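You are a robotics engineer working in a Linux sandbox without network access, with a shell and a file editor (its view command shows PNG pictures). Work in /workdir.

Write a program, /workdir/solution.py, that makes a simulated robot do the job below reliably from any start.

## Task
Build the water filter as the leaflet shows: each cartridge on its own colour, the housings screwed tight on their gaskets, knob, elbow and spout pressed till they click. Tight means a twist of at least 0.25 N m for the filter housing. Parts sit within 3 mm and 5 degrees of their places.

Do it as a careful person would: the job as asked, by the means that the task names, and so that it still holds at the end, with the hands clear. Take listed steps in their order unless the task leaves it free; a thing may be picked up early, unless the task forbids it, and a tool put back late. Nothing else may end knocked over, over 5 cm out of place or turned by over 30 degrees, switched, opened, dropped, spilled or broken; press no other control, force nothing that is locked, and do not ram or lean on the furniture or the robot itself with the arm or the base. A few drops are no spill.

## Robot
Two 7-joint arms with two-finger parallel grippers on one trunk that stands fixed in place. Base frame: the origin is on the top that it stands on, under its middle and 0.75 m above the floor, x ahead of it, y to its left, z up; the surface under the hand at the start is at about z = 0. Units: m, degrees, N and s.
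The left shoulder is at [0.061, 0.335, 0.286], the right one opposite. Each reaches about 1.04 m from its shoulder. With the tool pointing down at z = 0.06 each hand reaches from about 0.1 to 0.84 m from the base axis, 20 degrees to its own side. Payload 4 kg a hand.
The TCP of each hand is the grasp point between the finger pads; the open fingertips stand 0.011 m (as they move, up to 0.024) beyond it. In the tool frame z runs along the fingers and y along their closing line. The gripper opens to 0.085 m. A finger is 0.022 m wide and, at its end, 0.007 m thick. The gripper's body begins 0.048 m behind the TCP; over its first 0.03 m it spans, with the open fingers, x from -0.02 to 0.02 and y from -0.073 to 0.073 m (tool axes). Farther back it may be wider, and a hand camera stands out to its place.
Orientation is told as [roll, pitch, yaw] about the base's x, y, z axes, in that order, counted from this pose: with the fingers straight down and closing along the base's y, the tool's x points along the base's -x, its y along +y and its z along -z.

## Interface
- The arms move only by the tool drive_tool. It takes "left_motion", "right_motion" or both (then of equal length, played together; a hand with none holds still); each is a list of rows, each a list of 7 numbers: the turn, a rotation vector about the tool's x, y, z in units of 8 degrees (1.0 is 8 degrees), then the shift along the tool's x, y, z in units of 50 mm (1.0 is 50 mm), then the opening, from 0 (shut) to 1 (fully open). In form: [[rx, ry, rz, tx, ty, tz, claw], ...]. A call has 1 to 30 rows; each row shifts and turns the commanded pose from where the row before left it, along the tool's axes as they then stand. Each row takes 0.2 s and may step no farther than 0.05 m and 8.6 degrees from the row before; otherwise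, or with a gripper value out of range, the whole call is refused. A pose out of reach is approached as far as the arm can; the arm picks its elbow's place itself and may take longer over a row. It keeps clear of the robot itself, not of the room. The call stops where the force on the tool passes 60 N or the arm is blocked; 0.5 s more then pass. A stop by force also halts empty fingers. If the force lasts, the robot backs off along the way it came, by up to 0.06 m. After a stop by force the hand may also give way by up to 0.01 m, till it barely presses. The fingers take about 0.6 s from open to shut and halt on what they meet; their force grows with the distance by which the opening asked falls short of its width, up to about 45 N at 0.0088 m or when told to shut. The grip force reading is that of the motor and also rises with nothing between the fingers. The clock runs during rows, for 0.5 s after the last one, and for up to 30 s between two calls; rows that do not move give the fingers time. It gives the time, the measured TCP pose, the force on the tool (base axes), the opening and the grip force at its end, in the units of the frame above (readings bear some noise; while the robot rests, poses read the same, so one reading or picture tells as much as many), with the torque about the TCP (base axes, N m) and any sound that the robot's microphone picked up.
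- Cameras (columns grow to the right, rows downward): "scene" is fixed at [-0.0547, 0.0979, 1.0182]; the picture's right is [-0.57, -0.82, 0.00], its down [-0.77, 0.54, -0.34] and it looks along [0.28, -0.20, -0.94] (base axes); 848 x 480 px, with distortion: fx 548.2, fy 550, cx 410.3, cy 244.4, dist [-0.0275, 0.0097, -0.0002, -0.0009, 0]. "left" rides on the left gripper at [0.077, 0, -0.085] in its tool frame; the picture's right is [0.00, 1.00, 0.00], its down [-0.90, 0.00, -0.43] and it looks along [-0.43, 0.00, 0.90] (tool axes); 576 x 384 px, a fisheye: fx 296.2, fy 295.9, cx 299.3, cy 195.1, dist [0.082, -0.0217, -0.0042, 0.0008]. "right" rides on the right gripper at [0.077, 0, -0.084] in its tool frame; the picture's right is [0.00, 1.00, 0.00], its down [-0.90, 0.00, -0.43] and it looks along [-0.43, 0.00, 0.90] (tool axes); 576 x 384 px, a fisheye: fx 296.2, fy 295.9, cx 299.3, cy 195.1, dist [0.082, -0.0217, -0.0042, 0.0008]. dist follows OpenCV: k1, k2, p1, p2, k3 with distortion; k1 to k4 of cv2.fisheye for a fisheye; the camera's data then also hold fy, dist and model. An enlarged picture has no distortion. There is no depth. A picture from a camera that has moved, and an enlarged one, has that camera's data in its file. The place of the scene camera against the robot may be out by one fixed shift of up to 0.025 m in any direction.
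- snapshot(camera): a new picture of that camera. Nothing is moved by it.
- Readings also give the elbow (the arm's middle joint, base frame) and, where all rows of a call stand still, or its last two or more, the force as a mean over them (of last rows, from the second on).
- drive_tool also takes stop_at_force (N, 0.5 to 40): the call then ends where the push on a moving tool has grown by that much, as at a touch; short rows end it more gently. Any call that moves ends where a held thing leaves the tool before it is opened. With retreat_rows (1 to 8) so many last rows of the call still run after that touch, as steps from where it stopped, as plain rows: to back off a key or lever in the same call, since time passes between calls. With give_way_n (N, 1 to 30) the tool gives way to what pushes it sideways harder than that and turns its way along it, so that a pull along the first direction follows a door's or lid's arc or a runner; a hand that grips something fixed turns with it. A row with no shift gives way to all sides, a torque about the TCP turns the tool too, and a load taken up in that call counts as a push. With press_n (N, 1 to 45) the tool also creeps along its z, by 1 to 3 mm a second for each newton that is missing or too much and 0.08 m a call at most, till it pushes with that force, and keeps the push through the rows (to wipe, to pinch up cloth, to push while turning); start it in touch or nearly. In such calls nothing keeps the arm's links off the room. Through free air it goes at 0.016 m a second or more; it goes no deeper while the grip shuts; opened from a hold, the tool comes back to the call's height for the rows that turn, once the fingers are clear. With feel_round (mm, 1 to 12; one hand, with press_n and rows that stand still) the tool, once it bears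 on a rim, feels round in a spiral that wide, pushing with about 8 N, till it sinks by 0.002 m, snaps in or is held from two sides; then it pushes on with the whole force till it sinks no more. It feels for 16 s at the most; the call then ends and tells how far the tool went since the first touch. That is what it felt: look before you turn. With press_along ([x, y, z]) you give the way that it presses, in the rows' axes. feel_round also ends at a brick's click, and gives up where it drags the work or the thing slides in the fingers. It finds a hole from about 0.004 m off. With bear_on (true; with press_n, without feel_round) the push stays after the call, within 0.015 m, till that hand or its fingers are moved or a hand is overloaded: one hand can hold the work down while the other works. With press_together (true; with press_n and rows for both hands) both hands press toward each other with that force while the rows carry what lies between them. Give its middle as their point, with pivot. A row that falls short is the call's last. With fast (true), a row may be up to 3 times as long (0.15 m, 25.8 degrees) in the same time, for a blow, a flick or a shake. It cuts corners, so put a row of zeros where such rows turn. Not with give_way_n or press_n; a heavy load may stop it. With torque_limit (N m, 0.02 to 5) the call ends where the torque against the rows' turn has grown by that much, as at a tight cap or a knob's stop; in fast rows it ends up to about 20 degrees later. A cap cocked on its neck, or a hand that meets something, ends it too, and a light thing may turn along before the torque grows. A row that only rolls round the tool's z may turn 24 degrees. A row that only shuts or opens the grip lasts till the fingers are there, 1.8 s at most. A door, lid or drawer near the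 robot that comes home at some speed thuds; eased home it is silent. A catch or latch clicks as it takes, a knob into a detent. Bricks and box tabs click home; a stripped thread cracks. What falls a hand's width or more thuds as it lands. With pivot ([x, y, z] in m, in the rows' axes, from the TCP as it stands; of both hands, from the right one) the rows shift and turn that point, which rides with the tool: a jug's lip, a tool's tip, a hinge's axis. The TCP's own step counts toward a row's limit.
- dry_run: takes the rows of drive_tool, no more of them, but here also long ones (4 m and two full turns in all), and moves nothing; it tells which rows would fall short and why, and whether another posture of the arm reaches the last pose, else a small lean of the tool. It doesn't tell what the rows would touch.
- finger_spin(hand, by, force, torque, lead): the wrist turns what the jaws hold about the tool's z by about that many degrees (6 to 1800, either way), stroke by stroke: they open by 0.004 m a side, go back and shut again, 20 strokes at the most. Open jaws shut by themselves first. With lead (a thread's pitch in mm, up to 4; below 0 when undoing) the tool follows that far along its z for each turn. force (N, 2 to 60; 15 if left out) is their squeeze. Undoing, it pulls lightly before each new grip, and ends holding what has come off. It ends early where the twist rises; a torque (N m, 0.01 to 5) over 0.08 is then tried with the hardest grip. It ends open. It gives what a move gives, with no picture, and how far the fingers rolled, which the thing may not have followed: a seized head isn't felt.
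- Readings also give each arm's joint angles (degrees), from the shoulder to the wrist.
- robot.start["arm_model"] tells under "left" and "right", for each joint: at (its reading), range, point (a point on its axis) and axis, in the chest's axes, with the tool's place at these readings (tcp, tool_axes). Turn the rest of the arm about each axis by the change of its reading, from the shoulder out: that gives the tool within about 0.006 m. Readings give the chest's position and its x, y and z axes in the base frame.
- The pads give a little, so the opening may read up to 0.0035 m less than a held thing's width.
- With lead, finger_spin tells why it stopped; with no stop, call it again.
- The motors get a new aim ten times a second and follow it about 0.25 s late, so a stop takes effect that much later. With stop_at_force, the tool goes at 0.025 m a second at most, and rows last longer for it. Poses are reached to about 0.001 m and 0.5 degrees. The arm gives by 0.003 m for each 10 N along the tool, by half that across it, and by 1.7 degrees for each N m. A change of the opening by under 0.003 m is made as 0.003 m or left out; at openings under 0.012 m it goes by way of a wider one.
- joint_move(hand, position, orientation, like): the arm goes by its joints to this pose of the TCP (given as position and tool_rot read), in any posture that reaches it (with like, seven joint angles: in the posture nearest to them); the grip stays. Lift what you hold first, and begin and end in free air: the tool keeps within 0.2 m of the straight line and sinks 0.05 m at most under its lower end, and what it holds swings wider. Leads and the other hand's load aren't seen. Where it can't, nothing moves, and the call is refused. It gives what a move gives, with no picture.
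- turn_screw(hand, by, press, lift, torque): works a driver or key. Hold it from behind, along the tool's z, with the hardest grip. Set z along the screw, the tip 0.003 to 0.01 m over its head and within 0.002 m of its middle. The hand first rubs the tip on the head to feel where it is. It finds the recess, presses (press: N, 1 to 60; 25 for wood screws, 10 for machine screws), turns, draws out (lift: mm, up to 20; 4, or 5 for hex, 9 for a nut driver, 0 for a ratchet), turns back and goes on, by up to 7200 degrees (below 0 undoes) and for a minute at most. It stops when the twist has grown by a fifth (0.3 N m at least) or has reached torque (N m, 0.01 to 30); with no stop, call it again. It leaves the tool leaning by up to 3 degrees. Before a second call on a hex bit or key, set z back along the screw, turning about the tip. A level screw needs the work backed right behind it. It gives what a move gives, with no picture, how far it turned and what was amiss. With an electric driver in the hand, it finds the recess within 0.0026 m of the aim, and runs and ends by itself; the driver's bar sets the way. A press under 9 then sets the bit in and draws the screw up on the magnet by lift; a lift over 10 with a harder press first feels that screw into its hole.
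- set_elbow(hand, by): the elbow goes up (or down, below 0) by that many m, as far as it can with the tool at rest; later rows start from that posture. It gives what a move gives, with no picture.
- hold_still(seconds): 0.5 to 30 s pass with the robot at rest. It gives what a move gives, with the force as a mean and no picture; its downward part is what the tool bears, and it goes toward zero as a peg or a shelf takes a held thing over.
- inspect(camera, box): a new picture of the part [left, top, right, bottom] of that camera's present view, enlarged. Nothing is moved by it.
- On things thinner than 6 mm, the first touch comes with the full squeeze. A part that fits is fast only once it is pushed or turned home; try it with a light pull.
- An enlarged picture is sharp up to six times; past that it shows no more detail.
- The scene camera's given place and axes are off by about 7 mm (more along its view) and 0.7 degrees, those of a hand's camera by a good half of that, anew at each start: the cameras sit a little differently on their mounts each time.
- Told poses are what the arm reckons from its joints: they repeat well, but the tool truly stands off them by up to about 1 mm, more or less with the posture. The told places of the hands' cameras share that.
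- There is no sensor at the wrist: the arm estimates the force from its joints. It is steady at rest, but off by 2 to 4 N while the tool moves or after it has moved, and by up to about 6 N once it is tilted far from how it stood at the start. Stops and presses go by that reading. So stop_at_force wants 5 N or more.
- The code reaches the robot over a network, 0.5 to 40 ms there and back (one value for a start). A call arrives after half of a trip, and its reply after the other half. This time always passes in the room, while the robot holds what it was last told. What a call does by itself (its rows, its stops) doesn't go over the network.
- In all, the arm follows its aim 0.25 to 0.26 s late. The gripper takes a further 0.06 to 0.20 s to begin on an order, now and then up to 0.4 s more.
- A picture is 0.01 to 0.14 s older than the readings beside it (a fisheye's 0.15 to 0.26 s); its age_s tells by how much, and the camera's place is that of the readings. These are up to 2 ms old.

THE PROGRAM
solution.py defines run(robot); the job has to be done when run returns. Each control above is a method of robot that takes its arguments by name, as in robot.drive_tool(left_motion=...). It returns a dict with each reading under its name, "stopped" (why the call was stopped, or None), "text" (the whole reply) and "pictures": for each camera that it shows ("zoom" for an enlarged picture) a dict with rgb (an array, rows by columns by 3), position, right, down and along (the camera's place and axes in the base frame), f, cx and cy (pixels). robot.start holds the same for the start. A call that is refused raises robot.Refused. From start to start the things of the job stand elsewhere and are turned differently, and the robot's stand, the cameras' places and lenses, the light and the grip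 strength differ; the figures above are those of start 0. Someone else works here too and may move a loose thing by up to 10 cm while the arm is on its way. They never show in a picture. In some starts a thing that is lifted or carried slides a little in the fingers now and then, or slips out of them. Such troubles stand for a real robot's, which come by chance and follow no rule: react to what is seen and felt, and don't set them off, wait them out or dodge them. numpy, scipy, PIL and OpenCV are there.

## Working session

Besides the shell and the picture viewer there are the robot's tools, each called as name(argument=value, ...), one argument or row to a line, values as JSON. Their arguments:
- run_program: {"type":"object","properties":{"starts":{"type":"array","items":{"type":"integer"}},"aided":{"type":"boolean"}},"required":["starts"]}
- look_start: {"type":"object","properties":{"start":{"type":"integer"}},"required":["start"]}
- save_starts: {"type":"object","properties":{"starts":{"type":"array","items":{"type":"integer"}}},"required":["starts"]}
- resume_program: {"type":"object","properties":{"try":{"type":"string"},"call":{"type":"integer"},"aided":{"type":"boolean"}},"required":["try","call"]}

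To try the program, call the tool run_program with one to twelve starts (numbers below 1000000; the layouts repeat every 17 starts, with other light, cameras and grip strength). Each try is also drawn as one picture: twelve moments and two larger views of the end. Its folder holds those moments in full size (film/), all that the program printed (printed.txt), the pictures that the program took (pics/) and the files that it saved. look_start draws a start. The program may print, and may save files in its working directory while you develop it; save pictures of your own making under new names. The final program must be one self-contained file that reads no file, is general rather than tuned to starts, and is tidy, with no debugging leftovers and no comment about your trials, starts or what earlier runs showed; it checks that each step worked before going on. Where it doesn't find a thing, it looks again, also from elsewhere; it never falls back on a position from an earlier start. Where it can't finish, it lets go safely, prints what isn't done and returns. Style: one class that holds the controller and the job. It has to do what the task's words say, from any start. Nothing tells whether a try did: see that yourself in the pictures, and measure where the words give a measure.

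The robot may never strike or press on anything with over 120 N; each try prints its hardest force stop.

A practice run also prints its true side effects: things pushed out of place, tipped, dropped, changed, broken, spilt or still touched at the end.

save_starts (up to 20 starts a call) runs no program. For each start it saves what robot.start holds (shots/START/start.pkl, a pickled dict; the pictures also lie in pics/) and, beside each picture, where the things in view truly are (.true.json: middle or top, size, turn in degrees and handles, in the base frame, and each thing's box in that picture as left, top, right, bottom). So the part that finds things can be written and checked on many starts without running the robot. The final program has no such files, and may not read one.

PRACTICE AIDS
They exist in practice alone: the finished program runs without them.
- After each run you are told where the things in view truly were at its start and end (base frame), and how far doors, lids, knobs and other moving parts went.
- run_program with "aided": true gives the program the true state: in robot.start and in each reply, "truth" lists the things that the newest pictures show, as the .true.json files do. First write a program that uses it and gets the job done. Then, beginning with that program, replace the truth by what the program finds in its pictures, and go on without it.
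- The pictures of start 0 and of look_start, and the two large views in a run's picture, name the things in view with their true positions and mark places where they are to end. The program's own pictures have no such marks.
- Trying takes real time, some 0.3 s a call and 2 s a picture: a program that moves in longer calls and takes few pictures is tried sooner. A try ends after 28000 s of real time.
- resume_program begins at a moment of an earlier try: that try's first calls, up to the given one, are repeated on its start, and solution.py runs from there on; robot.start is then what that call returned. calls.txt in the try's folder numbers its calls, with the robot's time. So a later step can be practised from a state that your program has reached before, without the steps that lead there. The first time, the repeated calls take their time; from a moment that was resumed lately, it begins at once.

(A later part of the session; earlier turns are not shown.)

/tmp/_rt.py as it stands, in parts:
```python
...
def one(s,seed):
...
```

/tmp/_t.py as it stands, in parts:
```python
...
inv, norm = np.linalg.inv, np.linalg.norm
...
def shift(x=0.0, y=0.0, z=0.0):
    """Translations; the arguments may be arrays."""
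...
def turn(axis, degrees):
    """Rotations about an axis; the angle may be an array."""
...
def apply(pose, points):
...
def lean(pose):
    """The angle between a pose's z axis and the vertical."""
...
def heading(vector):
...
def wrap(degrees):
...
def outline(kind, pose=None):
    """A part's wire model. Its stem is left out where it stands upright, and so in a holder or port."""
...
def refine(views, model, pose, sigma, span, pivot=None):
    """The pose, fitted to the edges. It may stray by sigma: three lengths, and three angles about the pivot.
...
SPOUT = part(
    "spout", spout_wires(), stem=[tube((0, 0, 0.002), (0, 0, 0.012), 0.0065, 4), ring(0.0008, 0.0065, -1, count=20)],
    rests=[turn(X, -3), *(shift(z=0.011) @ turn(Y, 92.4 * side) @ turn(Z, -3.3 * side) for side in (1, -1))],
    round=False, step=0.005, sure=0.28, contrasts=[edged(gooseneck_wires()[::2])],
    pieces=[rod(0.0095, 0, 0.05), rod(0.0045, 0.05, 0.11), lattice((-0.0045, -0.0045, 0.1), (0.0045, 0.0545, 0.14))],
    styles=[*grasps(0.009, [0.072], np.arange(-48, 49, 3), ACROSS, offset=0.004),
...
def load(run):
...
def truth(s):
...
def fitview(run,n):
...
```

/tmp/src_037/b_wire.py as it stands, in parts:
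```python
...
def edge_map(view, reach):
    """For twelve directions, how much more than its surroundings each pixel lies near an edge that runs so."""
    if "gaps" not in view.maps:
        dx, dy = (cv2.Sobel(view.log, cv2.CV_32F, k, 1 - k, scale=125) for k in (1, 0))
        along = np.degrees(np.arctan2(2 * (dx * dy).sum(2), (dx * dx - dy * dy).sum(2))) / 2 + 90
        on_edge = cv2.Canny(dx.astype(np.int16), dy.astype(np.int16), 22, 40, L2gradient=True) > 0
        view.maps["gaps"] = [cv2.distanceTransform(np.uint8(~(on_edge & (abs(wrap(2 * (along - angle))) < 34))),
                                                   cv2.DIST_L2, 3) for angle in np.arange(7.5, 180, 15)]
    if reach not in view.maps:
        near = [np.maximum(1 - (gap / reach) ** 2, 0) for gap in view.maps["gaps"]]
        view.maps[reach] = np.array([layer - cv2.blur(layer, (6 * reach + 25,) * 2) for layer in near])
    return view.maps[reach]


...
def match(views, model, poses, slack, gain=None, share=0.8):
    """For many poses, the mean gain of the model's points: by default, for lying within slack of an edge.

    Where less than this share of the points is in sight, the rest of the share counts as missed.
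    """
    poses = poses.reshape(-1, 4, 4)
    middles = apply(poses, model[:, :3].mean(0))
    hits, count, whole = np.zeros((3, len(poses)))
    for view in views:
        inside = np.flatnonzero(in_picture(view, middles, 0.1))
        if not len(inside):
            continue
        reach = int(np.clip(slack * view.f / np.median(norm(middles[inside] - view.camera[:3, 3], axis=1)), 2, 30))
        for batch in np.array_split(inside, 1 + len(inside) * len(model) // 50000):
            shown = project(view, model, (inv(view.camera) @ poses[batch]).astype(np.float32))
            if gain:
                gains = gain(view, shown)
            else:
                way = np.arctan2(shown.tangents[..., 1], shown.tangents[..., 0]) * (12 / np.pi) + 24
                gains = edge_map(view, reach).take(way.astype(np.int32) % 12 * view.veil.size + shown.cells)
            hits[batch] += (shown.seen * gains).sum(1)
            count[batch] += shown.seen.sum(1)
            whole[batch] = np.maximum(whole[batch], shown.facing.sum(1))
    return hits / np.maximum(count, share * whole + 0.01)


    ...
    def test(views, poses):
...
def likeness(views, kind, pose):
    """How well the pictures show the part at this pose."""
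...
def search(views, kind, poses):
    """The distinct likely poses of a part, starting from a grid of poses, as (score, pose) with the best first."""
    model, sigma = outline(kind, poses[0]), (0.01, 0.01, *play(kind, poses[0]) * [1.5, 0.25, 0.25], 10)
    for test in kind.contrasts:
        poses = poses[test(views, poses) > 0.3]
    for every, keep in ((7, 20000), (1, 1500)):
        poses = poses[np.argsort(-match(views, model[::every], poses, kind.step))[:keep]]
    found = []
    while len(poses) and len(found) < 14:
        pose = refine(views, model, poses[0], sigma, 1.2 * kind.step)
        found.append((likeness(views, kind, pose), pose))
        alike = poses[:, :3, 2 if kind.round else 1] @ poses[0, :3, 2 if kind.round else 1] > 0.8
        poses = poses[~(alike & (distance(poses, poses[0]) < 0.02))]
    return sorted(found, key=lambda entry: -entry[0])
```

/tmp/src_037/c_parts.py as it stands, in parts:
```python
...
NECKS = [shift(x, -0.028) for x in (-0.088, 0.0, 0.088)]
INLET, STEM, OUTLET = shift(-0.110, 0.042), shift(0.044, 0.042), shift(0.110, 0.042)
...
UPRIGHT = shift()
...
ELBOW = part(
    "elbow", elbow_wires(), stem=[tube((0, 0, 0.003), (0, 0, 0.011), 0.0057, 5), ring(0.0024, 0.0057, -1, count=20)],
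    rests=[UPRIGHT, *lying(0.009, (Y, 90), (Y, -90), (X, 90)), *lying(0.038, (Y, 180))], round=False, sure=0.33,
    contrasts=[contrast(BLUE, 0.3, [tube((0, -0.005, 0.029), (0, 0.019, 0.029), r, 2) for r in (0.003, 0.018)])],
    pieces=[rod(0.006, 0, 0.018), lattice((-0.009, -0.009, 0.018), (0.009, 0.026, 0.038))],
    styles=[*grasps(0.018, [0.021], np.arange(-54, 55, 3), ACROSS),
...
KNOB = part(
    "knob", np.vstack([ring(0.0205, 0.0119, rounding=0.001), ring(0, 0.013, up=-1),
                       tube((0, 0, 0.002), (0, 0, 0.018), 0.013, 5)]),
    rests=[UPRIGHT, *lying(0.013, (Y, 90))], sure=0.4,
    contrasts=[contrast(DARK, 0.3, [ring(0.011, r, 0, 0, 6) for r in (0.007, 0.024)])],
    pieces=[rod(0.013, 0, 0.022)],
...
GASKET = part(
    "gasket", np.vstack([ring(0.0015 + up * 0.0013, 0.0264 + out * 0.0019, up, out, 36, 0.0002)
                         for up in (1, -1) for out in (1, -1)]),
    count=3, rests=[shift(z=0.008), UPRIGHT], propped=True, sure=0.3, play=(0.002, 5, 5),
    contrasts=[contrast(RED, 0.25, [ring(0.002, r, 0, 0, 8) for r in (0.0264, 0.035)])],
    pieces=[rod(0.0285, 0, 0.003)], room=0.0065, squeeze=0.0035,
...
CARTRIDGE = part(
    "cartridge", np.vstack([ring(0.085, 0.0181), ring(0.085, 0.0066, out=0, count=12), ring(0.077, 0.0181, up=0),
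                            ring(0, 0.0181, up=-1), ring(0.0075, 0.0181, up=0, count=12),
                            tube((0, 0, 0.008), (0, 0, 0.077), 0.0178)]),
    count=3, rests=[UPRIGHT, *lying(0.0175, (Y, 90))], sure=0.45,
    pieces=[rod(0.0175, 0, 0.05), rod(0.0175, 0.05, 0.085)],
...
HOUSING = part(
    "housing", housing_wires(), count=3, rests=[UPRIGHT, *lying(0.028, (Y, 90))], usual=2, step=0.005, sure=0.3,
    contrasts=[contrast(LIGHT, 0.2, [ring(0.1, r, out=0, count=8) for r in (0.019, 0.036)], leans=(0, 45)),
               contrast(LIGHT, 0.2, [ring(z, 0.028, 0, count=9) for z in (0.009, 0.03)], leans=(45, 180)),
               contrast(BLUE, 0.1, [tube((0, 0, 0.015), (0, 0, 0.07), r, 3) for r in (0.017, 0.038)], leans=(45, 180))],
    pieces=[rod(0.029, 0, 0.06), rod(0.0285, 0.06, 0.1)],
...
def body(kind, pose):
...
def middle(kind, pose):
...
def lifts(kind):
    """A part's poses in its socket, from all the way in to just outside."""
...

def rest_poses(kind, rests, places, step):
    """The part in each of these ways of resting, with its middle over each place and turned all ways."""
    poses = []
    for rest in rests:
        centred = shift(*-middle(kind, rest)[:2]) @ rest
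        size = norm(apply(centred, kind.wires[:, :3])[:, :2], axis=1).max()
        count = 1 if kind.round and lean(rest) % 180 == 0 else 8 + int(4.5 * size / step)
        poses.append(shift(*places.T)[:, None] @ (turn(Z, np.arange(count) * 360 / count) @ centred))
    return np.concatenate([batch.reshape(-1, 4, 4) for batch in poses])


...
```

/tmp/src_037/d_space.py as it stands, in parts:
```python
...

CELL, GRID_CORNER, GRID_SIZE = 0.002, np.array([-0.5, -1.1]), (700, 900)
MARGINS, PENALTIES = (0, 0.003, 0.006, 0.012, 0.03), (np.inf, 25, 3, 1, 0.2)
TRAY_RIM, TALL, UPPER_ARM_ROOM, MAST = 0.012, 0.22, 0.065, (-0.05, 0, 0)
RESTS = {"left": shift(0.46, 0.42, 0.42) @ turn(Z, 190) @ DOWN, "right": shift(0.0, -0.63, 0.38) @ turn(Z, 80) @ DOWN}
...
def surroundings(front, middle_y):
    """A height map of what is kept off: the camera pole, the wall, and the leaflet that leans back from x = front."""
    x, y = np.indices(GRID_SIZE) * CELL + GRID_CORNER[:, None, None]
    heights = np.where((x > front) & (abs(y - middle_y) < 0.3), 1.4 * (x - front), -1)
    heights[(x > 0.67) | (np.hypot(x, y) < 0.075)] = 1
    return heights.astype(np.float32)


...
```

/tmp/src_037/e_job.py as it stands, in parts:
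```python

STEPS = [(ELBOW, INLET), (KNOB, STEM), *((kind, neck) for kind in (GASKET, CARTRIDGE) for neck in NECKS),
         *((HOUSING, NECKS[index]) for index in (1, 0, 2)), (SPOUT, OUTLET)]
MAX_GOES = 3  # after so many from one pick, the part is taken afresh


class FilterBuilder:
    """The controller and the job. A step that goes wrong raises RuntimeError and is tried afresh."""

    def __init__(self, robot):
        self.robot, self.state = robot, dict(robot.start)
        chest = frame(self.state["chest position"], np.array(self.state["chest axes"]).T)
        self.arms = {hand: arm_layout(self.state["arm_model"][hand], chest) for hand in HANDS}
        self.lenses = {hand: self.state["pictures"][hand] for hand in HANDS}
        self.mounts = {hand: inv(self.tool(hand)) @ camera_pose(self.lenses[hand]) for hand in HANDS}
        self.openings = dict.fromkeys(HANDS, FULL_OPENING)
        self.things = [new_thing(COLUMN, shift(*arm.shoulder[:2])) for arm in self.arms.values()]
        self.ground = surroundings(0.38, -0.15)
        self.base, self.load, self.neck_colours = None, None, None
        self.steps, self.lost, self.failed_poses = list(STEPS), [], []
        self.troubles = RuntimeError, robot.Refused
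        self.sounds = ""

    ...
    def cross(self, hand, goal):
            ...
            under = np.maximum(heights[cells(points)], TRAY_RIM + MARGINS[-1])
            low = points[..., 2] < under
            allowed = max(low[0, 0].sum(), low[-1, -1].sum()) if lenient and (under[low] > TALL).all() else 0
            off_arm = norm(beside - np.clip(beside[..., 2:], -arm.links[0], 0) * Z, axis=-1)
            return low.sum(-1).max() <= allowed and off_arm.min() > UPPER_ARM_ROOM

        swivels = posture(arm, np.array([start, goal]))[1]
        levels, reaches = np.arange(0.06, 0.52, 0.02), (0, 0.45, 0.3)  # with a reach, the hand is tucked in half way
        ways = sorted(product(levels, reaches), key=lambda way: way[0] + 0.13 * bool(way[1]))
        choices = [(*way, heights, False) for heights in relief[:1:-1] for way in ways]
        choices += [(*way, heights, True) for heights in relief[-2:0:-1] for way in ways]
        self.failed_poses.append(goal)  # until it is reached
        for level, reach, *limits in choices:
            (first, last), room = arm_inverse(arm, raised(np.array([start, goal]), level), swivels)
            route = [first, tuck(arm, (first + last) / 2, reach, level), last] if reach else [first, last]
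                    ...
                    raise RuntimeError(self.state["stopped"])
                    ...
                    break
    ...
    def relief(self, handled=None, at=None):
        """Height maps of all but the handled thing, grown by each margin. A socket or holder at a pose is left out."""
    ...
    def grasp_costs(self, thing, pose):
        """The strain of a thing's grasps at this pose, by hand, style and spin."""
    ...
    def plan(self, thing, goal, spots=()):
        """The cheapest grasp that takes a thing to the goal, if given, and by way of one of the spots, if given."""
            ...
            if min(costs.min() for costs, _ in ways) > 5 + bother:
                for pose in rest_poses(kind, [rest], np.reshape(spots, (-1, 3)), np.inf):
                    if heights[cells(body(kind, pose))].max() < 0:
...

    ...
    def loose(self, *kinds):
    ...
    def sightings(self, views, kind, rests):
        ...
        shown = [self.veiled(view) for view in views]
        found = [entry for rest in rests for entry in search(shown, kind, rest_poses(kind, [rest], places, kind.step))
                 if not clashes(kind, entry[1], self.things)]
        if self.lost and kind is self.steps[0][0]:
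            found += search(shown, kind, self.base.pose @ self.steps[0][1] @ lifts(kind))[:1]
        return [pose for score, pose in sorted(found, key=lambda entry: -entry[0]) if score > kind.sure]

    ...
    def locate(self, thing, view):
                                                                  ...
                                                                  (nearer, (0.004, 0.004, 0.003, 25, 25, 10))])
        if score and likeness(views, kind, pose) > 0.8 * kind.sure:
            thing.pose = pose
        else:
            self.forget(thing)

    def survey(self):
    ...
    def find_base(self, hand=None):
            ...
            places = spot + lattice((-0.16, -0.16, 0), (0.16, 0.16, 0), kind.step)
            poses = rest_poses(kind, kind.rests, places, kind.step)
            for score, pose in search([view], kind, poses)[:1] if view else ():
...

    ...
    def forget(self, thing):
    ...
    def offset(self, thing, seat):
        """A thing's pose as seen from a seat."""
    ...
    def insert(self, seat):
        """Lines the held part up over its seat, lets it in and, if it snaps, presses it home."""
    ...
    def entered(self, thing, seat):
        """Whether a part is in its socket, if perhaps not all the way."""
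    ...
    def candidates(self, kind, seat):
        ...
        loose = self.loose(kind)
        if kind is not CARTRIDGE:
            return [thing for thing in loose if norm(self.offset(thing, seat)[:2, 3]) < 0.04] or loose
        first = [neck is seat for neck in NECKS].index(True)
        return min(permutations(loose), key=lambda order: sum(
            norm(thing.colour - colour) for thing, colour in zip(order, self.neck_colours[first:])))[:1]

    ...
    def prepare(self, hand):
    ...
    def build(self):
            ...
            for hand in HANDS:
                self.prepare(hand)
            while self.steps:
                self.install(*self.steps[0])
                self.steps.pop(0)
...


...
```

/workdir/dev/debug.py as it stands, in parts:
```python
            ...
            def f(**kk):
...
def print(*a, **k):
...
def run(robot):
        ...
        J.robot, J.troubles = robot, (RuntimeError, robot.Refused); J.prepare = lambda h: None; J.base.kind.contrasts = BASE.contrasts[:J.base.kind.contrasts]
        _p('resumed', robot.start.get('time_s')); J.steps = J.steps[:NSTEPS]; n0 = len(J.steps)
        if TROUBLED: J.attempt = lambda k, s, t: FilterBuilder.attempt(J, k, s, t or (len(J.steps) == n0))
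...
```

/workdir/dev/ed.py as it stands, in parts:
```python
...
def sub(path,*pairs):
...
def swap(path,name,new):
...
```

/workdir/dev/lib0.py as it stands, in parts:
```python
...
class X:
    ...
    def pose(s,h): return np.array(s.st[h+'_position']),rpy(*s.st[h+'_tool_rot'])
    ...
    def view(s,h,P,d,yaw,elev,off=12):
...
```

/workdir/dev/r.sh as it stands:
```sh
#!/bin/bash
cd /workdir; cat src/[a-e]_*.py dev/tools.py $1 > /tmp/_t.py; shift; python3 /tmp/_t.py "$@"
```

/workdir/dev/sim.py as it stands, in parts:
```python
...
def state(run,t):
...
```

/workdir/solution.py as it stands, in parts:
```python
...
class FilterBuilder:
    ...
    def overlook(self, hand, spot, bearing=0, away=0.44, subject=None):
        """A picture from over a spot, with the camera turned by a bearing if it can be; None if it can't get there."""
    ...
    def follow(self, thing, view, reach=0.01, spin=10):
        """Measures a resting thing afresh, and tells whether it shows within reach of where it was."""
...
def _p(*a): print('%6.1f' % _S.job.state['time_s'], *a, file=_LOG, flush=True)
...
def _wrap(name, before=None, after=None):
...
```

View /workdir/pics/a.png

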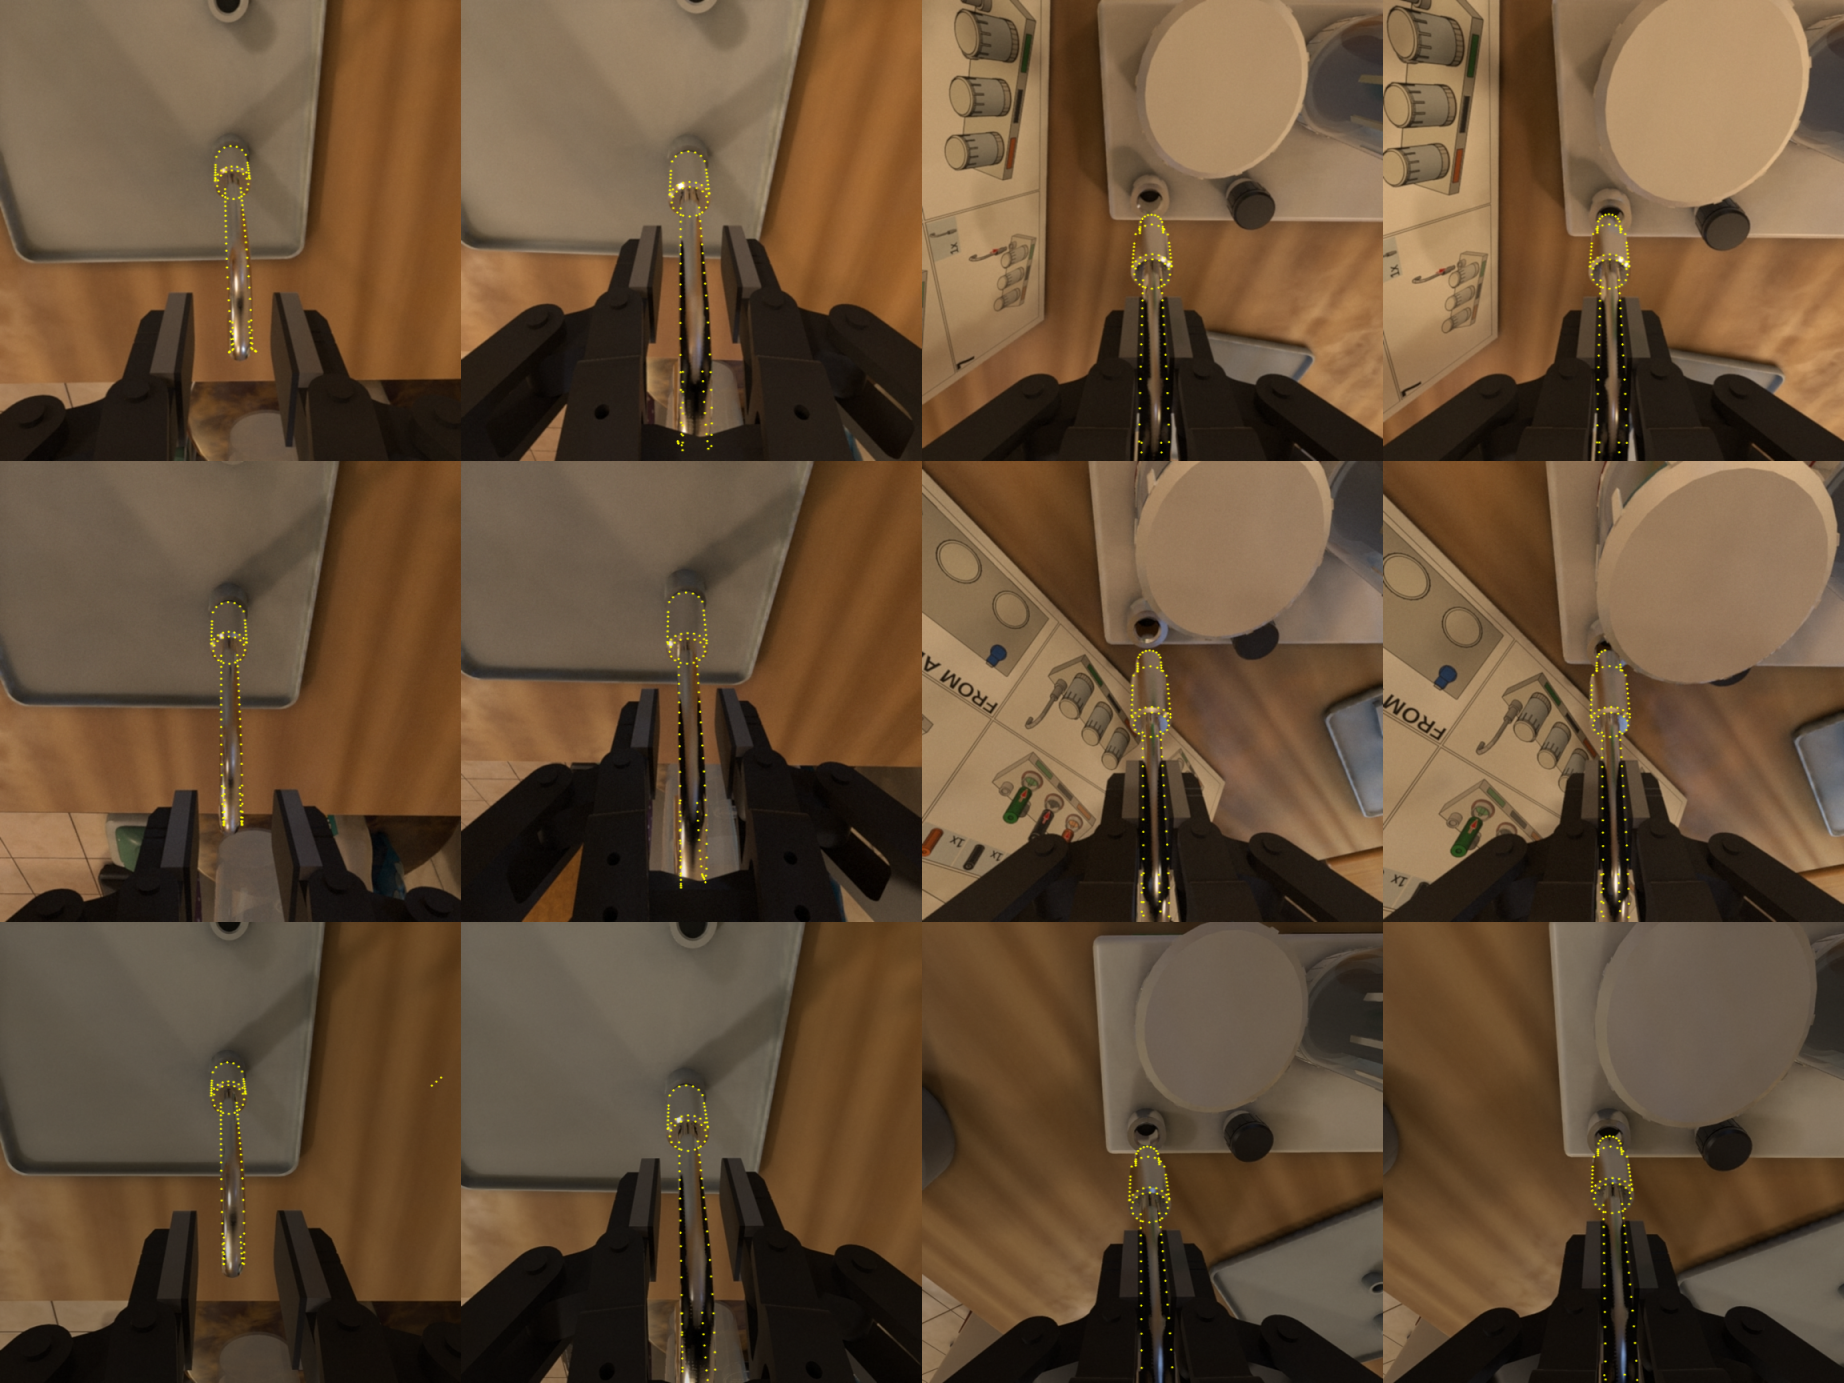

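```bash
cd /workdir; cat dev/sim.py > /tmp/t6.py; cat >> /tmp/t6.py <<'E'
import io,contextlib
for r in sorted(glob.glob('/workdir/runs/03[237]_*')):
    if not os.path.exists(r+'/states.pkl'): continue
    s=int(r.split('start')[1]); S=pickle.load(open(r+'/states.pkl','rb')); ts=sorted(S)
    with contextlib.redirect_stdout(io.StringIO()): J=state(os.path.basename(r),ts[1])
    T=truth(s%17); y0=[o for o in T if 'spout' in o['name']][0]['yaw']; e0=[o for o in T if 'elbow' in o['name']][0]['yaw']
    sp=[t for t in J.things if t.kind is SPOUT]
    F=pickle.load(open(r+'/fits.pkl','rb'))
    def ws(nm,y): return ['%.1f'%wrap(heading(f['pose'][:3,0])-y) for f in F if f['name']==nm and f['score']>0 and norm(f['camera'][:3,3])>.13]
    print(s,s%17,'survey %.1f'%wrap(heading(sp[0].pose[:3,0])-y0) if sp else None,'near',ws('spout',y0),'elbow',ws('elbow',e0))
E
dev/r.sh /tmp/t6.py
```

```text
70 2 survey -0.0 near ['0.1', '1.0'] elbow ['-0.5', '-0.6']
74 6 survey -0.8 near ['0.3', '-0.3'] elbow ['0.1', '0.0']
78 10 survey 0.6 near ['1.5', '1.6'] elbow ['1.2', '1.0']
81 13 survey 0.7 near ['1.6', '1.5'] elbow ['0.2', '0.9']
82 14 survey -1.4 near ['1.6', '1.7'] elbow ['0.7', '0.1']
84 16 survey 0.8 near ['0.9', '0.6'] elbow ['0.1', '0.3']
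68 0 survey 2.4 near ['-0.1', '0.0'] elbow ['0.0', '0.1']
69 1 survey 0.7 near ['1.2', '0.9'] elbow ['-0.2', '-0.1']
71 3 survey 0.6 near [] elbow ['-0.2', '-0.1']
72 4 survey 0.1 near ['0.5', '1.0'] elbow ['-0.0', '0.6']
73 5 survey 0.1 near ['1.5', '1.7'] elbow ['0.0', '0.1']
75 7 survey 1.3 near ['1.1', '1.5'] elbow ['1.1', '1.5']
76 8 survey -1.1 near [] elbow ['-0.1', '0.6']
77 9 survey 0.6 near ['2.2', '2.0'] elbow ['-0.4', '-1.3']
79 11 survey -1.7 near ['1.3', '1.4'] elbow ['-0.3', '-0.7']
80 12 survey 0.8 near ['0.6', '0.9'] elbow ['0.1', '0.0']
83 15 survey -0.3 near ['-0.0', '-0.0'] elbow ['1.0', '0.9']
85 0 survey -0.8 near ['2.9', '3.5'] elbow ['0.1', '0.1']
87 2 survey -1.9 near [] elbow ['0.6', '0.3']
88 3 survey 0.7 near ['2.6', '2.7'] elbow ['0.0', '0.6']
89 4 survey 2.9 near ['-0.1', '0.3', '0.6'] elbow ['0.1', '0.0']
90 5 survey 0.6 near ['0.7', '1.0'] elbow ['0.1', '-0.1']
91 6 survey 83.5 near ['-7.2', '-6.6', '-6.6'] elbow ['0.7', '0.1', '-0.2']
92 7 survey 1.2 near ['1.3', '1.3'] elbow ['0.2', '0.3']
93 8 survey -1.1 near ['-1.4', '-1.3'] elbow ['-0.2', '0.5']
94 9 survey 0.7 near ['2.0', '2.5'] elbow ['0.3', '0.6']
95 10 survey 0.6 near [] elbow ['-0.9', '-0.1', '101.0']
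96 11 survey -0.4 near ['0.6', '-0.5'] elbow ['2.6', '2.9']
```

```bash
cd /workdir; cat > /tmp/t7.py <<'E'
R=[]
for r in sorted(glob.glob('/workdir/runs/03[237]_*')):
    if not os.path.exists(r+'/fits.pkl'): continue
    s=int(r.split('start')[1]); y0=[o for o in truth(s%17) if 'spout' in o['name']][0]['yaw']
    F=[f for f in pickle.load(open(r+'/fits.pkl','rb')) if f['name']=='spout' and f['score']>0 and norm(f['camera'][:3,3])>.13]
    if not F or s==91: continue
    F=F[-2:]; V=[fitview(os.path.basename(r),f['n']) for f in F]; row=[]; leans=[]
    for views,pose,t in [(V[:1],F[0]['pose'],.3),(V[:1],F[0]['pose'],1),(V[:1],F[0]['pose'],3),(V[1:],F[1]['pose'],3),(V,F[0]['pose'],.3),(V,F[0]['pose'],3)]:
        p=refine(views,outline(SPOUT,pose),pose,(.003,.003,.0005,t,t,5),.002); row.append(wrap(heading(p[:3,0])-y0)); leans.append(np.degrees(p[2,0]))
    R.append(row); print(s,np.round(row,1),'side lean',np.round(leans,1))
R=np.array(R); print(R.mean(0),R.std(0),abs(R).max(0))
E
dev/r.sh /tmp/t7.py
```

```text
70 [ 0.2  0.1  0.1  1.1  0.  -0. ] side lean [-0.1 -0.1 -0.1 -0.   0.1  0.1]
74 [ 0.5  0.4  0.3 -0.3  0.3  0.4] side lean [ 0.   0.1  0.2 -0.1 -0.  -0.1]
78 [1.5 1.6 1.6 1.6 1.6 1.6] side lean [-0.1 -0.1 -0.1 -0.2 -0.1 -0.1]
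81 [1.7 1.7 1.7 1.3 1.3 1.2] side lean [-0.2 -0.3 -0.3  0.1 -0.   0. ]
82 [ 0.3  0.1  0.1  1.5  1.5 -0.1] side lean [ 0.1  0.3  0.3  0.5 -0.   0.4]
84 [1.  1.  1.  0.5 0.8 0.6] side lean [-0.3 -0.3 -0.4  0.2 -0.1 -0. ]
68 [-0.1  0.5  0.6  0.   0.6  0.9] side lean [-0.1 -0.3 -0.3 -0.1 -0.1 -0.2]
69 [1.3 1.5 1.6 0.8 1.3 1.1] side lean [-0.2 -0.4 -0.4  0.2 -0.1 -0.1]
72 [0.6 0.6 0.5 1.5 0.3 0.2] side lean [-0.2 -0.2 -0.2 -0.1 -0.1 -0. ]
73 [1.6 1.7 1.8 2.4 1.3 1.4] side lean [-0.3 -0.4 -0.4 -0.2 -0.2 -0.2]
75 [1.1 1.2 1.5 1.6 1.4 1.6] side lean [ 0.  -0.1 -0.1 -0.2 -0.1 -0.2]
77 [2.3 2.3 2.3 0.7 0.9 0.8] side lean [-0.5 -0.5 -0.5 -0.1 -0.   0.1]
79 [1.4 1.2 1.1 1.3 1.2 1.1] side lean [-0.1 -0.1 -0.   0.  -0.1  0. ]
80 [0.6 0.6 0.6 0.8 0.3 0.9] side lean [-0.1 -0.  -0.   0.3  0.1  0.2]
83 [ 0.   0.  -0.   0.  -0.2 -0.1] side lean [0.1 0.1 0.1 0.1 0.2 0.1]
85 [2.7 2.5 2.7 3.2 3.  3. ] side lean [0.3 0.4 0.3 0.8 0.4 0.4]
88 [2.9 2.9 2.9 2.7 2.8 2.7] side lean [-0.1 -0.1 -0.2 -0.1 -0.1 -0.1]
89 [0.3 0.2 0.2 0.5 0.6 0.6] side lean [0.3 0.3 0.3 0.2 0.3 0.2]
90 [0.8 0.9 0.9 2.3 0.6 0.6] side lean [-0.3 -0.4 -0.4 -0.1 -0.1 -0.1]
92 [1.3 1.4 1.4 1.3 1.  1. ] side lean [-0.1 -0.2 -0.2  0.  -0.2 -0.3]
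93 [-1.5 -1.8 -1.9 -2.3 -1.8 -2.8] side lean [0.1 0.4 0.4 1.6 0.2 1. ]
94 [2.1 2.2 2.3 2.6 1.5 1.7] side lean [-0.5 -0.5 -0.6 -0.2 -0.2 -0.1]
96 [ 0.8  0.9  0.9 -0.6  0.5  0.3] side lean [-0.2 -0.3 -0.3  0.2 -0.2 -0.1]
[1.0146 1.0236 1.0401 1.0666 0.9045 0.8032] [0.9692 0.9932 1.0346 1.2013 0.9466 1.1002] [2.9243 2.8507 2.8737 3.2122 3.0106 2.9573]
```

```bash
cd /workdir; cat > /tmp/lv.py <<'E'
import re,glob,collections
D=collections.defaultdict(list)
for r in sorted(glob.glob('runs/037*')):
    L=open(r+'/log.txt').read().split('\n'); k=None
    for i,l in enumerate(L):
        if 'INSTALL' in l: k=l.split()[-1]
        if l.strip().endswith('insert'):
            j=next((j for j in range(i,len(L)) if ' load ' in L[j] or '!!' in L[j]),None)
            z=[float(x.split('[')[1].split(']')[0].split(',')[2]) for x in L[i:j] if ' . ' in x and '[' in x]
            D[k].append(int(max(z)))
for k,v in D.items(): print(k,sorted(v))
E
python3 /tmp/lv.py; cat dev/plans.sh; ls dev
```

```text
elbow [140, 140, 140, 160, 160, 180, 180, 180, 180, 200, 306]
knob [119, 120, 120, 120, 120, 120, 120, 121, 140, 180]
gasket [119, 119, 120, 120, 120, 120, 120, 120, 120, 120, 120, 120, 120, 120, 120, 120, 120, 123, 126, 139, 140, 140, 140, 140, 140, 140, 140, 140, 140, 140, 141, 143, 273]
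cartridge [160, 160, 160, 161, 179, 180, 180, 180, 180, 180, 180, 180, 180, 200, 200, 200, 200, 200, 200, 201, 220, 220, 220, 220, 220, 220, 220]
housing [221, 239, 240, 240, 240, 240, 240, 240, 259, 260, 260, 260, 260, 260, 260, 260, 260, 260, 264, 280, 280, 280, 297, 299, 300, 300, 300, 420]
spout [199, 200, 200, 261, 280, 280, 280, 281, 284]
#!/bin/bash
cd /workdir; cat src/[a-e]_*.py dev/tools.py dev/sim.py dev/rt.py > /tmp/_rt.py
OMP_NUM_THREADS=1 python3 /tmp/_rt.py $1 0 1 2 3 4 5 6 7 8 > /tmp/o1 2>&1 & OMP_NUM_THREADS=1 python3 /tmp/_rt.py $1 9 10 11 12 13 14 15 16 > /tmp/o2 2>&1; wait; cat /tmp/o1 /tmp/o2 | grep "\[\|!!\|Err"
cal.py
core0.py
debug.py
det.py
e1.py
e2.py
e3.py
e4.py
e5.py
ed.py
fing.py
fits.py
g1.py
g2.py
lg.sh
lib0.py
lib1.py
mk.sh
mock0.py
mont.py
mounts.pkl
plan.py
plans.sh
r.sh
rt.py
sim.py
spins.py
t1.py
t2.py
t3.py
t4.py
things0.pkl
things11.pkl
things15.pkl
things18.pkl
things21.pkl
things26.pkl
things29.pkl
things8.pkl
tools.py
vis.py
x1.py
x2.npy
x2.py
```

```bash
cd /workdir; cat > /tmp/e1.py <<'E'
import sys,re; sys.path.insert(0,'/workdir/dev')
from ed import sub, swap
P='/workdir/src/e_job.py'; B='/workdir/src/b_wire.py'; C='/workdir/src/c_parts.py'; D='/workdir/src/d_space.py'
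# memory
sub(B,'''        view.maps["gaps"] = [cv2.distanceTransform(np.uint8(~(on_edge & (abs(wrap(2 * (along - angle))) < 34))),
                                                   cv2.DIST_L2, 3) for angle in np.arange(7.5, 180, 15)]
    if reach not in view.maps:
        near = [np.maximum(1 - (gap / reach) ** 2, 0) for gap in view.maps["gaps"]]
        view.maps[reach] = np.array([layer - cv2.blur(layer, (6 * reach + 25,) * 2) for layer in near])
''','''        gaps = (cv2.distanceTransform(np.uint8(~(on_edge & (abs(wrap(2 * (along - angle))) < 34))), cv2.DIST_L2, 3)
                for angle in np.arange(7.5, 180, 15))
        view.maps["gaps"] = [cv2.convertScaleAbs(np.minimum(gap, 31), alpha=8) for gap in gaps]
    if reach not in view.maps:
        near = (np.maximum(1 - (gap / np.float32(8 * reach)) ** 2, 0) for gap in view.maps["gaps"])
        view.maps[reach] = np.array([np.int8(np.rint(100 * (layer - cv2.blur(layer, (6 * reach + 25,) * 2))))
                                     for layer in near])
''')
sub(B,'"""For twelve directions, how much more than its surroundings each pixel lies near an edge that runs so."""','"""For twelve directions, how many percent more than its surroundings each pixel is near an edge that runs so."""')
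sub(B,"% 12 * view.veil.size + shown.cells)","% 12 * view.veil.size + shown.cells) / 100")
swap(C,'rest_poses','''def rest_poses(kind, rest, places, step):
    """The part in this way of resting, with its middle over each place and turned all ways."""
    centred = shift(*-middle(kind, rest)[:2]) @ rest
    size = norm(apply(centred, kind.wires[:, :3])[:, :2], axis=1).max()
    count = 1 if kind.round and lean(rest) % 180 == 0 else 8 + int(4.5 * size / step)
    turned = turn(Z, np.arange(count) * 360 / count) @ centred
    return (np.float32(shift(*places.T))[:, None] @ np.float32(turned)).reshape(-1, 4, 4)
''')
sub(P,"rest_poses(kind, [rest], np.reshape","rest_poses(kind, rest, np.reshape")
sub(P,"rest_poses(kind, [rest], places, kind.step)","rest_poses(kind, rest, places, kind.step)")
sub(P,"rest_poses(kind, kind.rests, places, kind.step)","rest_poses(kind, UPRIGHT, places, kind.step)")
E
python3 /tmp/e1.py; grep -n "def rest_poses" -A12 src/c_parts.py; dev/r.sh /tmp/t3.py
```

```text
229:def rest_poses(kind, rest, places, step):
230-    """The part in this way of resting, with its middle over each place and turned all ways."""
231-    centred = shift(*-middle(kind, rest)[:2]) @ rest
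232-    size = norm(apply(centred, kind.wires[:, :3])[:, :2], axis=1).max()
233-    count = 1 if kind.round and lean(rest) % 180 == 0 else 8 + int(4.5 * size / step)
234-    turned = turn(Z, np.arange(count) * 360 / count) @ centred
235-    return (np.float32(shift(*places.T))[:, None] @ np.float32(turned)).reshape(-1, 4, 4)
236-
237-
238-def new_thing(kind, pose):
239-    """A thing on the table. Its grip is its pose in the hand that holds it, its seat its pose on the base."""
240-    return Record(kind=kind, pose=pose, origin=pose, hand=None, width=None, grip=None, seat=None, colour=None,
241-                  fast=False, goes=0)
start (128, 128)
world (144, 144)
housing 0 1 2.6s (195, 195) [38, 48]
housing 89 0 6.4s (213, 330) [45, 183]
gasket 0 0 0.7s (213, 330) [50, 57]
gasket 0 0 0.6s (213, 330) [50, 59]
cartridge 0 0 1.5s (213, 330) [50, 59]
cartridge 89 0 3.5s (228, 342) [50, 200]
knob 0 1 1.3s (228, 342) [52, 60]
knob 89 2 1.7s (256, 342) [52, 148]
elbow 0 2 2.9s (236, 342) [52, 148]
elbow 89 1 3.2s (209, 342) [52, 169]
elbow 89 0 3.4s (242, 342) [52, 169]
elbow 89 0 3.0s (237, 342) [52, 152]
elbow 180 0 3.0s (236, 342) [52, 148]
spout 3 0 3.0s (210, 342) [52, 112]
spout 92 0 4.6s (210, 342) [52, 159]
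spout 92 0 4.7s (210, 342) [52, 159]
```

```bash
cd /workdir; cat > /tmp/e1.py <<'E'
import sys,re; sys.path.insert(0,'/workdir/dev')
from ed import sub, swap
P='/workdir/src/e_job.py'; B='/workdir/src/b_wire.py'; C='/workdir/src/c_parts.py'; D='/workdir/src/d_space.py'
sub(B,'''        poses = poses[test(views, poses) > 0.3]
''','''        poses = np.vstack([some[test(views, some) > 0.3] for some in np.array_split(poses, 1 + len(poses) // 150000)])
''')
# order
sub(P,'''STEPS = [(ELBOW, INLET), (KNOB, STEM), *((kind, neck) for kind in (GASKET, CARTRIDGE) for neck in NECKS),
         *((HOUSING, NECKS[index]) for index in (1, 0, 2)), (SPOUT, OUTLET)]
MAX_GOES = 3  # after so many from one pick, the part is taken afresh
''','''MAX_GOES = 3  # after so many from one pick, the part is taken afresh


def leaflet_steps(base):
    """Parts and seats in the leaflet's order. Gaskets come from the left, and none is carried over a fitted one."""
    from_right = sorted(NECKS, key=lambda neck: (base @ neck)[1, 3])
    return [(ELBOW, INLET), (KNOB, STEM), *product([GASKET], from_right), *product([CARTRIDGE], NECKS),
            *((HOUSING, NECKS[index]) for index in (1, 0, 2)), (SPOUT, OUTLET)]
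''')
sub(P,"list(STEPS), [], []","leaflet_steps(UPRIGHT), [], []")
sub(P,'''                self.prepare(hand)
            while self.steps:''','''                self.prepare(hand)
            self.steps = leaflet_steps(self.base.pose)
            while self.steps:''')
sub(P,'''        if kind is not CARTRIDGE:
            return [thing for thing in loose if norm(self.offset(thing, seat)[:2, 3]) < 0.04] or loose
''','''        if kind is not CARTRIDGE:
            near = [thing for thing in loose if norm(self.offset(thing, seat)[:2, 3]) < 0.04]
            return near or [thing for thing in loose if not any(self.entered(thing, neck) for neck in NECKS)] or loose
''')
sub(P,'''        if self.lost and kind is self.steps[0][0]:
            found += search(shown, kind, self.base.pose @ self.steps[0][1] @ lifts(kind))[:1]
''','''        for seat in [seat for due, seat in self.steps if self.lost and kind is due is self.steps[0][0]]:
            found += search(shown, kind, self.base.pose @ seat @ lifts(kind))[:1]
''')
# routes
sub(P,'''        ways = sorted(product(levels, reaches), key=lambda way: way[0] + 0.13 * bool(way[1]))
        choices = [(*way, heights, False) for heights in relief[:1:-1] for way in ways]
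        choices += [(*way, heights, True) for heights in relief[-2:0:-1] for way in ways]
        self.failed_poses.append(goal)  # until it is reached
        for level, reach, *limits in choices:
''','''        choices = sorted(product(levels, reaches, ROUTES), key=lambda way: way[0] + 0.13 * bool(way[1]) + way[2][2])
        self.failed_poses.append(goal)  # until it is reached
        for level, reach, (margin, lenient, _) in choices:
            limits = relief[MARGINS.index(margin)], lenient
''')
sub(D,'''TRAY_RIM, TALL''','''# A route's margin, whether it is lenient, and the extra height that is worth going to do without it.
ROUTES = ((0.03, False, 0), (0.012, False, 0.09), (0.006, False, 0.5), (0.012, True, 1), (0.006, True, 1.5),
          (0.003, True, 2))
TRAY_RIM, TALL''')
# leaflet
sub(P,'''        if score and likeness(views, kind, pose) > 0.8 * kind.sure:
            thing.pose = pose
        else:
            self.forget(thing)
''','''        if not score or likeness(views, kind, pose) < 0.8 * kind.sure:
            return self.forget(thing)
        thing.pose, beside = pose, abs(GRID[1] - centre[1]) < 0.13
        front = (body(kind, pose) @ (1, 0, -1 / LEAFLET_SLOPE)).max() + 0.004  # the leaflet must stand behind it
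        self.ground[beside] = np.minimum(self.ground, surroundings(front, centre[1]))[beside]
''')
s=open(D).read()
s=s.replace("CELL, GRID_CORNER, GRID_SIZE = 0.002, np.array([-0.5, -1.1]), (700, 900)\n","CELL, GRID_CORNER, GRID_SIZE = 0.002, np.array([-0.5, -1.1]), (700, 900)\nGRID = np.indices(GRID_SIZE) * CELL + GRID_CORNER[:, None, None]\n")
s=s.replace("    x, y = np.indices(GRID_SIZE) * CELL + GRID_CORNER[:, None, None]\n","    x, y = GRID\n").replace("1.4 * (x - front)","LEAFLET_SLOPE * (x - front)")
s=s.replace("TRAY_RIM, TALL, UPPER_ARM_ROOM, MAST = 0.012, 0.22, 0.065, (-0.05, 0, 0)","TRAY_RIM, TALL, UPPER_ARM_ROOM, LEAFLET_SLOPE, MAST = 0.012, 0.22, 0.065, 1.4, (-0.05, 0, 0)")
open(D,'w').write(s)
sub('/workdir/dev/debug.py',"n0 = len(J.steps)","n0 = len(J.steps); globals()['leaflet_steps'] = lambda b: J.steps")
E
python3 /tmp/e1.py; cat src/d_space.py; cat dev/sim.py > /tmp/t8.py; cat >> /tmp/t8.py <<'E'
J=state('037_start95',228)
t=J.loose(ELBOW)[0]; print(t.pose); kind=ELBOW; pose=t.pose; centre=middle(kind,pose)
beside=abs(GRID[1]-centre[1])<.13; front=(body(kind, pose) @ (1, 0, -1 / LEAFLET_SLOPE)).max() + 0.004; print(front)
J.ground[beside] = np.minimum(J.ground, surroundings(front, centre[1]))[beside]
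goal=J.base.pose@INLET@shift(z=kind.home)
spots=[np.array(s) for s in [[0.16, -0.24, 0.0], [0.47, -0.5, 0.0], [0.44, -0.62, 0.0], [0.5, 0.19, 0.0], [0.26, -0.05, 0.0]]]
print(J.grasp_costs(t,t.pose).min())
for sp in ((),spots):
    p=J.plan(t,goal,sp); print(p.cost,p.hand,p.width,180-lean(t.pose@p.grasp),p.stop)
E
dev/r.sh /tmp/t8.py
```

```text
# ---------------------------------------------------------------- the work space

CELL, GRID_CORNER, GRID_SIZE = 0.002, np.array([-0.5, -1.1]), (700, 900)
GRID = np.indices(GRID_SIZE) * CELL + GRID_CORNER[:, None, None]
MARGINS, PENALTIES = (0, 0.003, 0.006, 0.012, 0.03), (np.inf, 25, 3, 1, 0.2)
# A route's margin, whether it is lenient, and the extra height that is worth going to do without it.
ROUTES = ((0.03, False, 0), (0.012, False, 0.09), (0.006, False, 0.5), (0.012, True, 1), (0.006, True, 1.5),
          (0.003, True, 2))
TRAY_RIM, TALL, UPPER_ARM_ROOM, LEAFLET_SLOPE, MAST = 0.012, 0.22, 0.065, 1.4, (-0.05, 0, 0)
RESTS = {"left": shift(0.46, 0.42, 0.42) @ turn(Z, 190) @ DOWN, "right": shift(0.0, -0.63, 0.38) @ turn(Z, 80) @ DOWN}
STATIONS = np.array([(0.30, -0.40, 0), (0.24, -0.58, 0), (0.28, 0.17, 0), (0.08, -0.58, 0), (0.34, -0.14, 0),
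                     (0.45, -0.5, 0), (0.2, 0.0, 0), (0.36, 0.4, 0), (0.45, 0.1, 0), (0.28, -0.74, 0)])


def cells(points):
    index = np.clip((points[..., :2] - GRID_CORNER) / CELL + 0.5, 0, np.subtract(GRID_SIZE, 1)).astype(int)
    return index[..., 0], index[..., 1]


def surroundings(front, middle_y):
    """A height map of what is kept off: the camera pole, the wall, and the leaflet that leans back from x = front."""
    x, y = GRID
    heights = np.where((x > front) & (abs(y - middle_y) < 0.3), LEAFLET_SLOPE * (x - front), -1)
    heights[(x > 0.67) | (np.hypot(x, y) < 0.075)] = 1
    return heights.astype(np.float32)


def hand_cloud(width):
    """Points all over a hand, with its fingers both on a thing of this width and off it."""
    return np.vstack(gripper_pieces(min(width + FINGER_ROOM, FULL_OPENING)) + gripper_pieces(width)[:8])


def nearer_hand(place):
    return "left" if place[1] > -0.25 else "right"
state at 210.6 [85.4, 151.7, 210.6, 249.4, 287.6, 323.8, 362.6, 402.1, 441.0, 480.2, 531.1, 569.0, 604.3, 640.2, 677.4, 714.5]
[[ 0.0197  0.4822  0.8758  0.4628]
 [-0.1018  0.8724 -0.4781 -0.1244]
 [-0.9946 -0.0797  0.0663  0.0084]
 [ 0.      0.      0.      1.    ]]
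0.5128579862420044
8.27568053535314
inf left 0.018 84.06247263736316 None
23.730023091785892 left 0.0346 28.15659046790094 [[-0.      0.7071 -0.7071  0.2674]
 [-0.     -0.7071 -0.7071 -0.0306]
 [-1.      0.      0.      0.009 ]
 [ 0.      0.      0.      1.    ]]
```

```bash
cd /workdir; DROP="dict(elbow=1,knob=1)" SEED=1 dev/mk.sh elbow knob; cat >> solution.py <<'E'
def _sx(J, r, c):
    if getattr(_S, 'sx', 0): return
    _S.sx = 1; t = J.loose(SPOUT)[0]; p0 = t.pose; c = apply(p0, (0, .025, 0)); out = []
    for d in ((0, 0), (.06, 0), (-.06, 0), (0, .06), (0, -.06)):
        v = J.overlook('right', apply(p0, (d[0], .025 + d[1], 0)), 0, .34, t)
        t.pose = p0; ok = v and J.follow(t, v); out.append('%.1f' % heading(t.pose[:3, 0]) if ok else 'x')
    _p('SPOUTX %.1f' % heading(p0[:3, 0]), *out); t.pose = p0
_wrap('survey', after=_sx)
E
python3 -c "import runpy,os;os.chdir('/tmp');runpy.run_path('/workdir/solution.py')"
```

```text
(no output)
```

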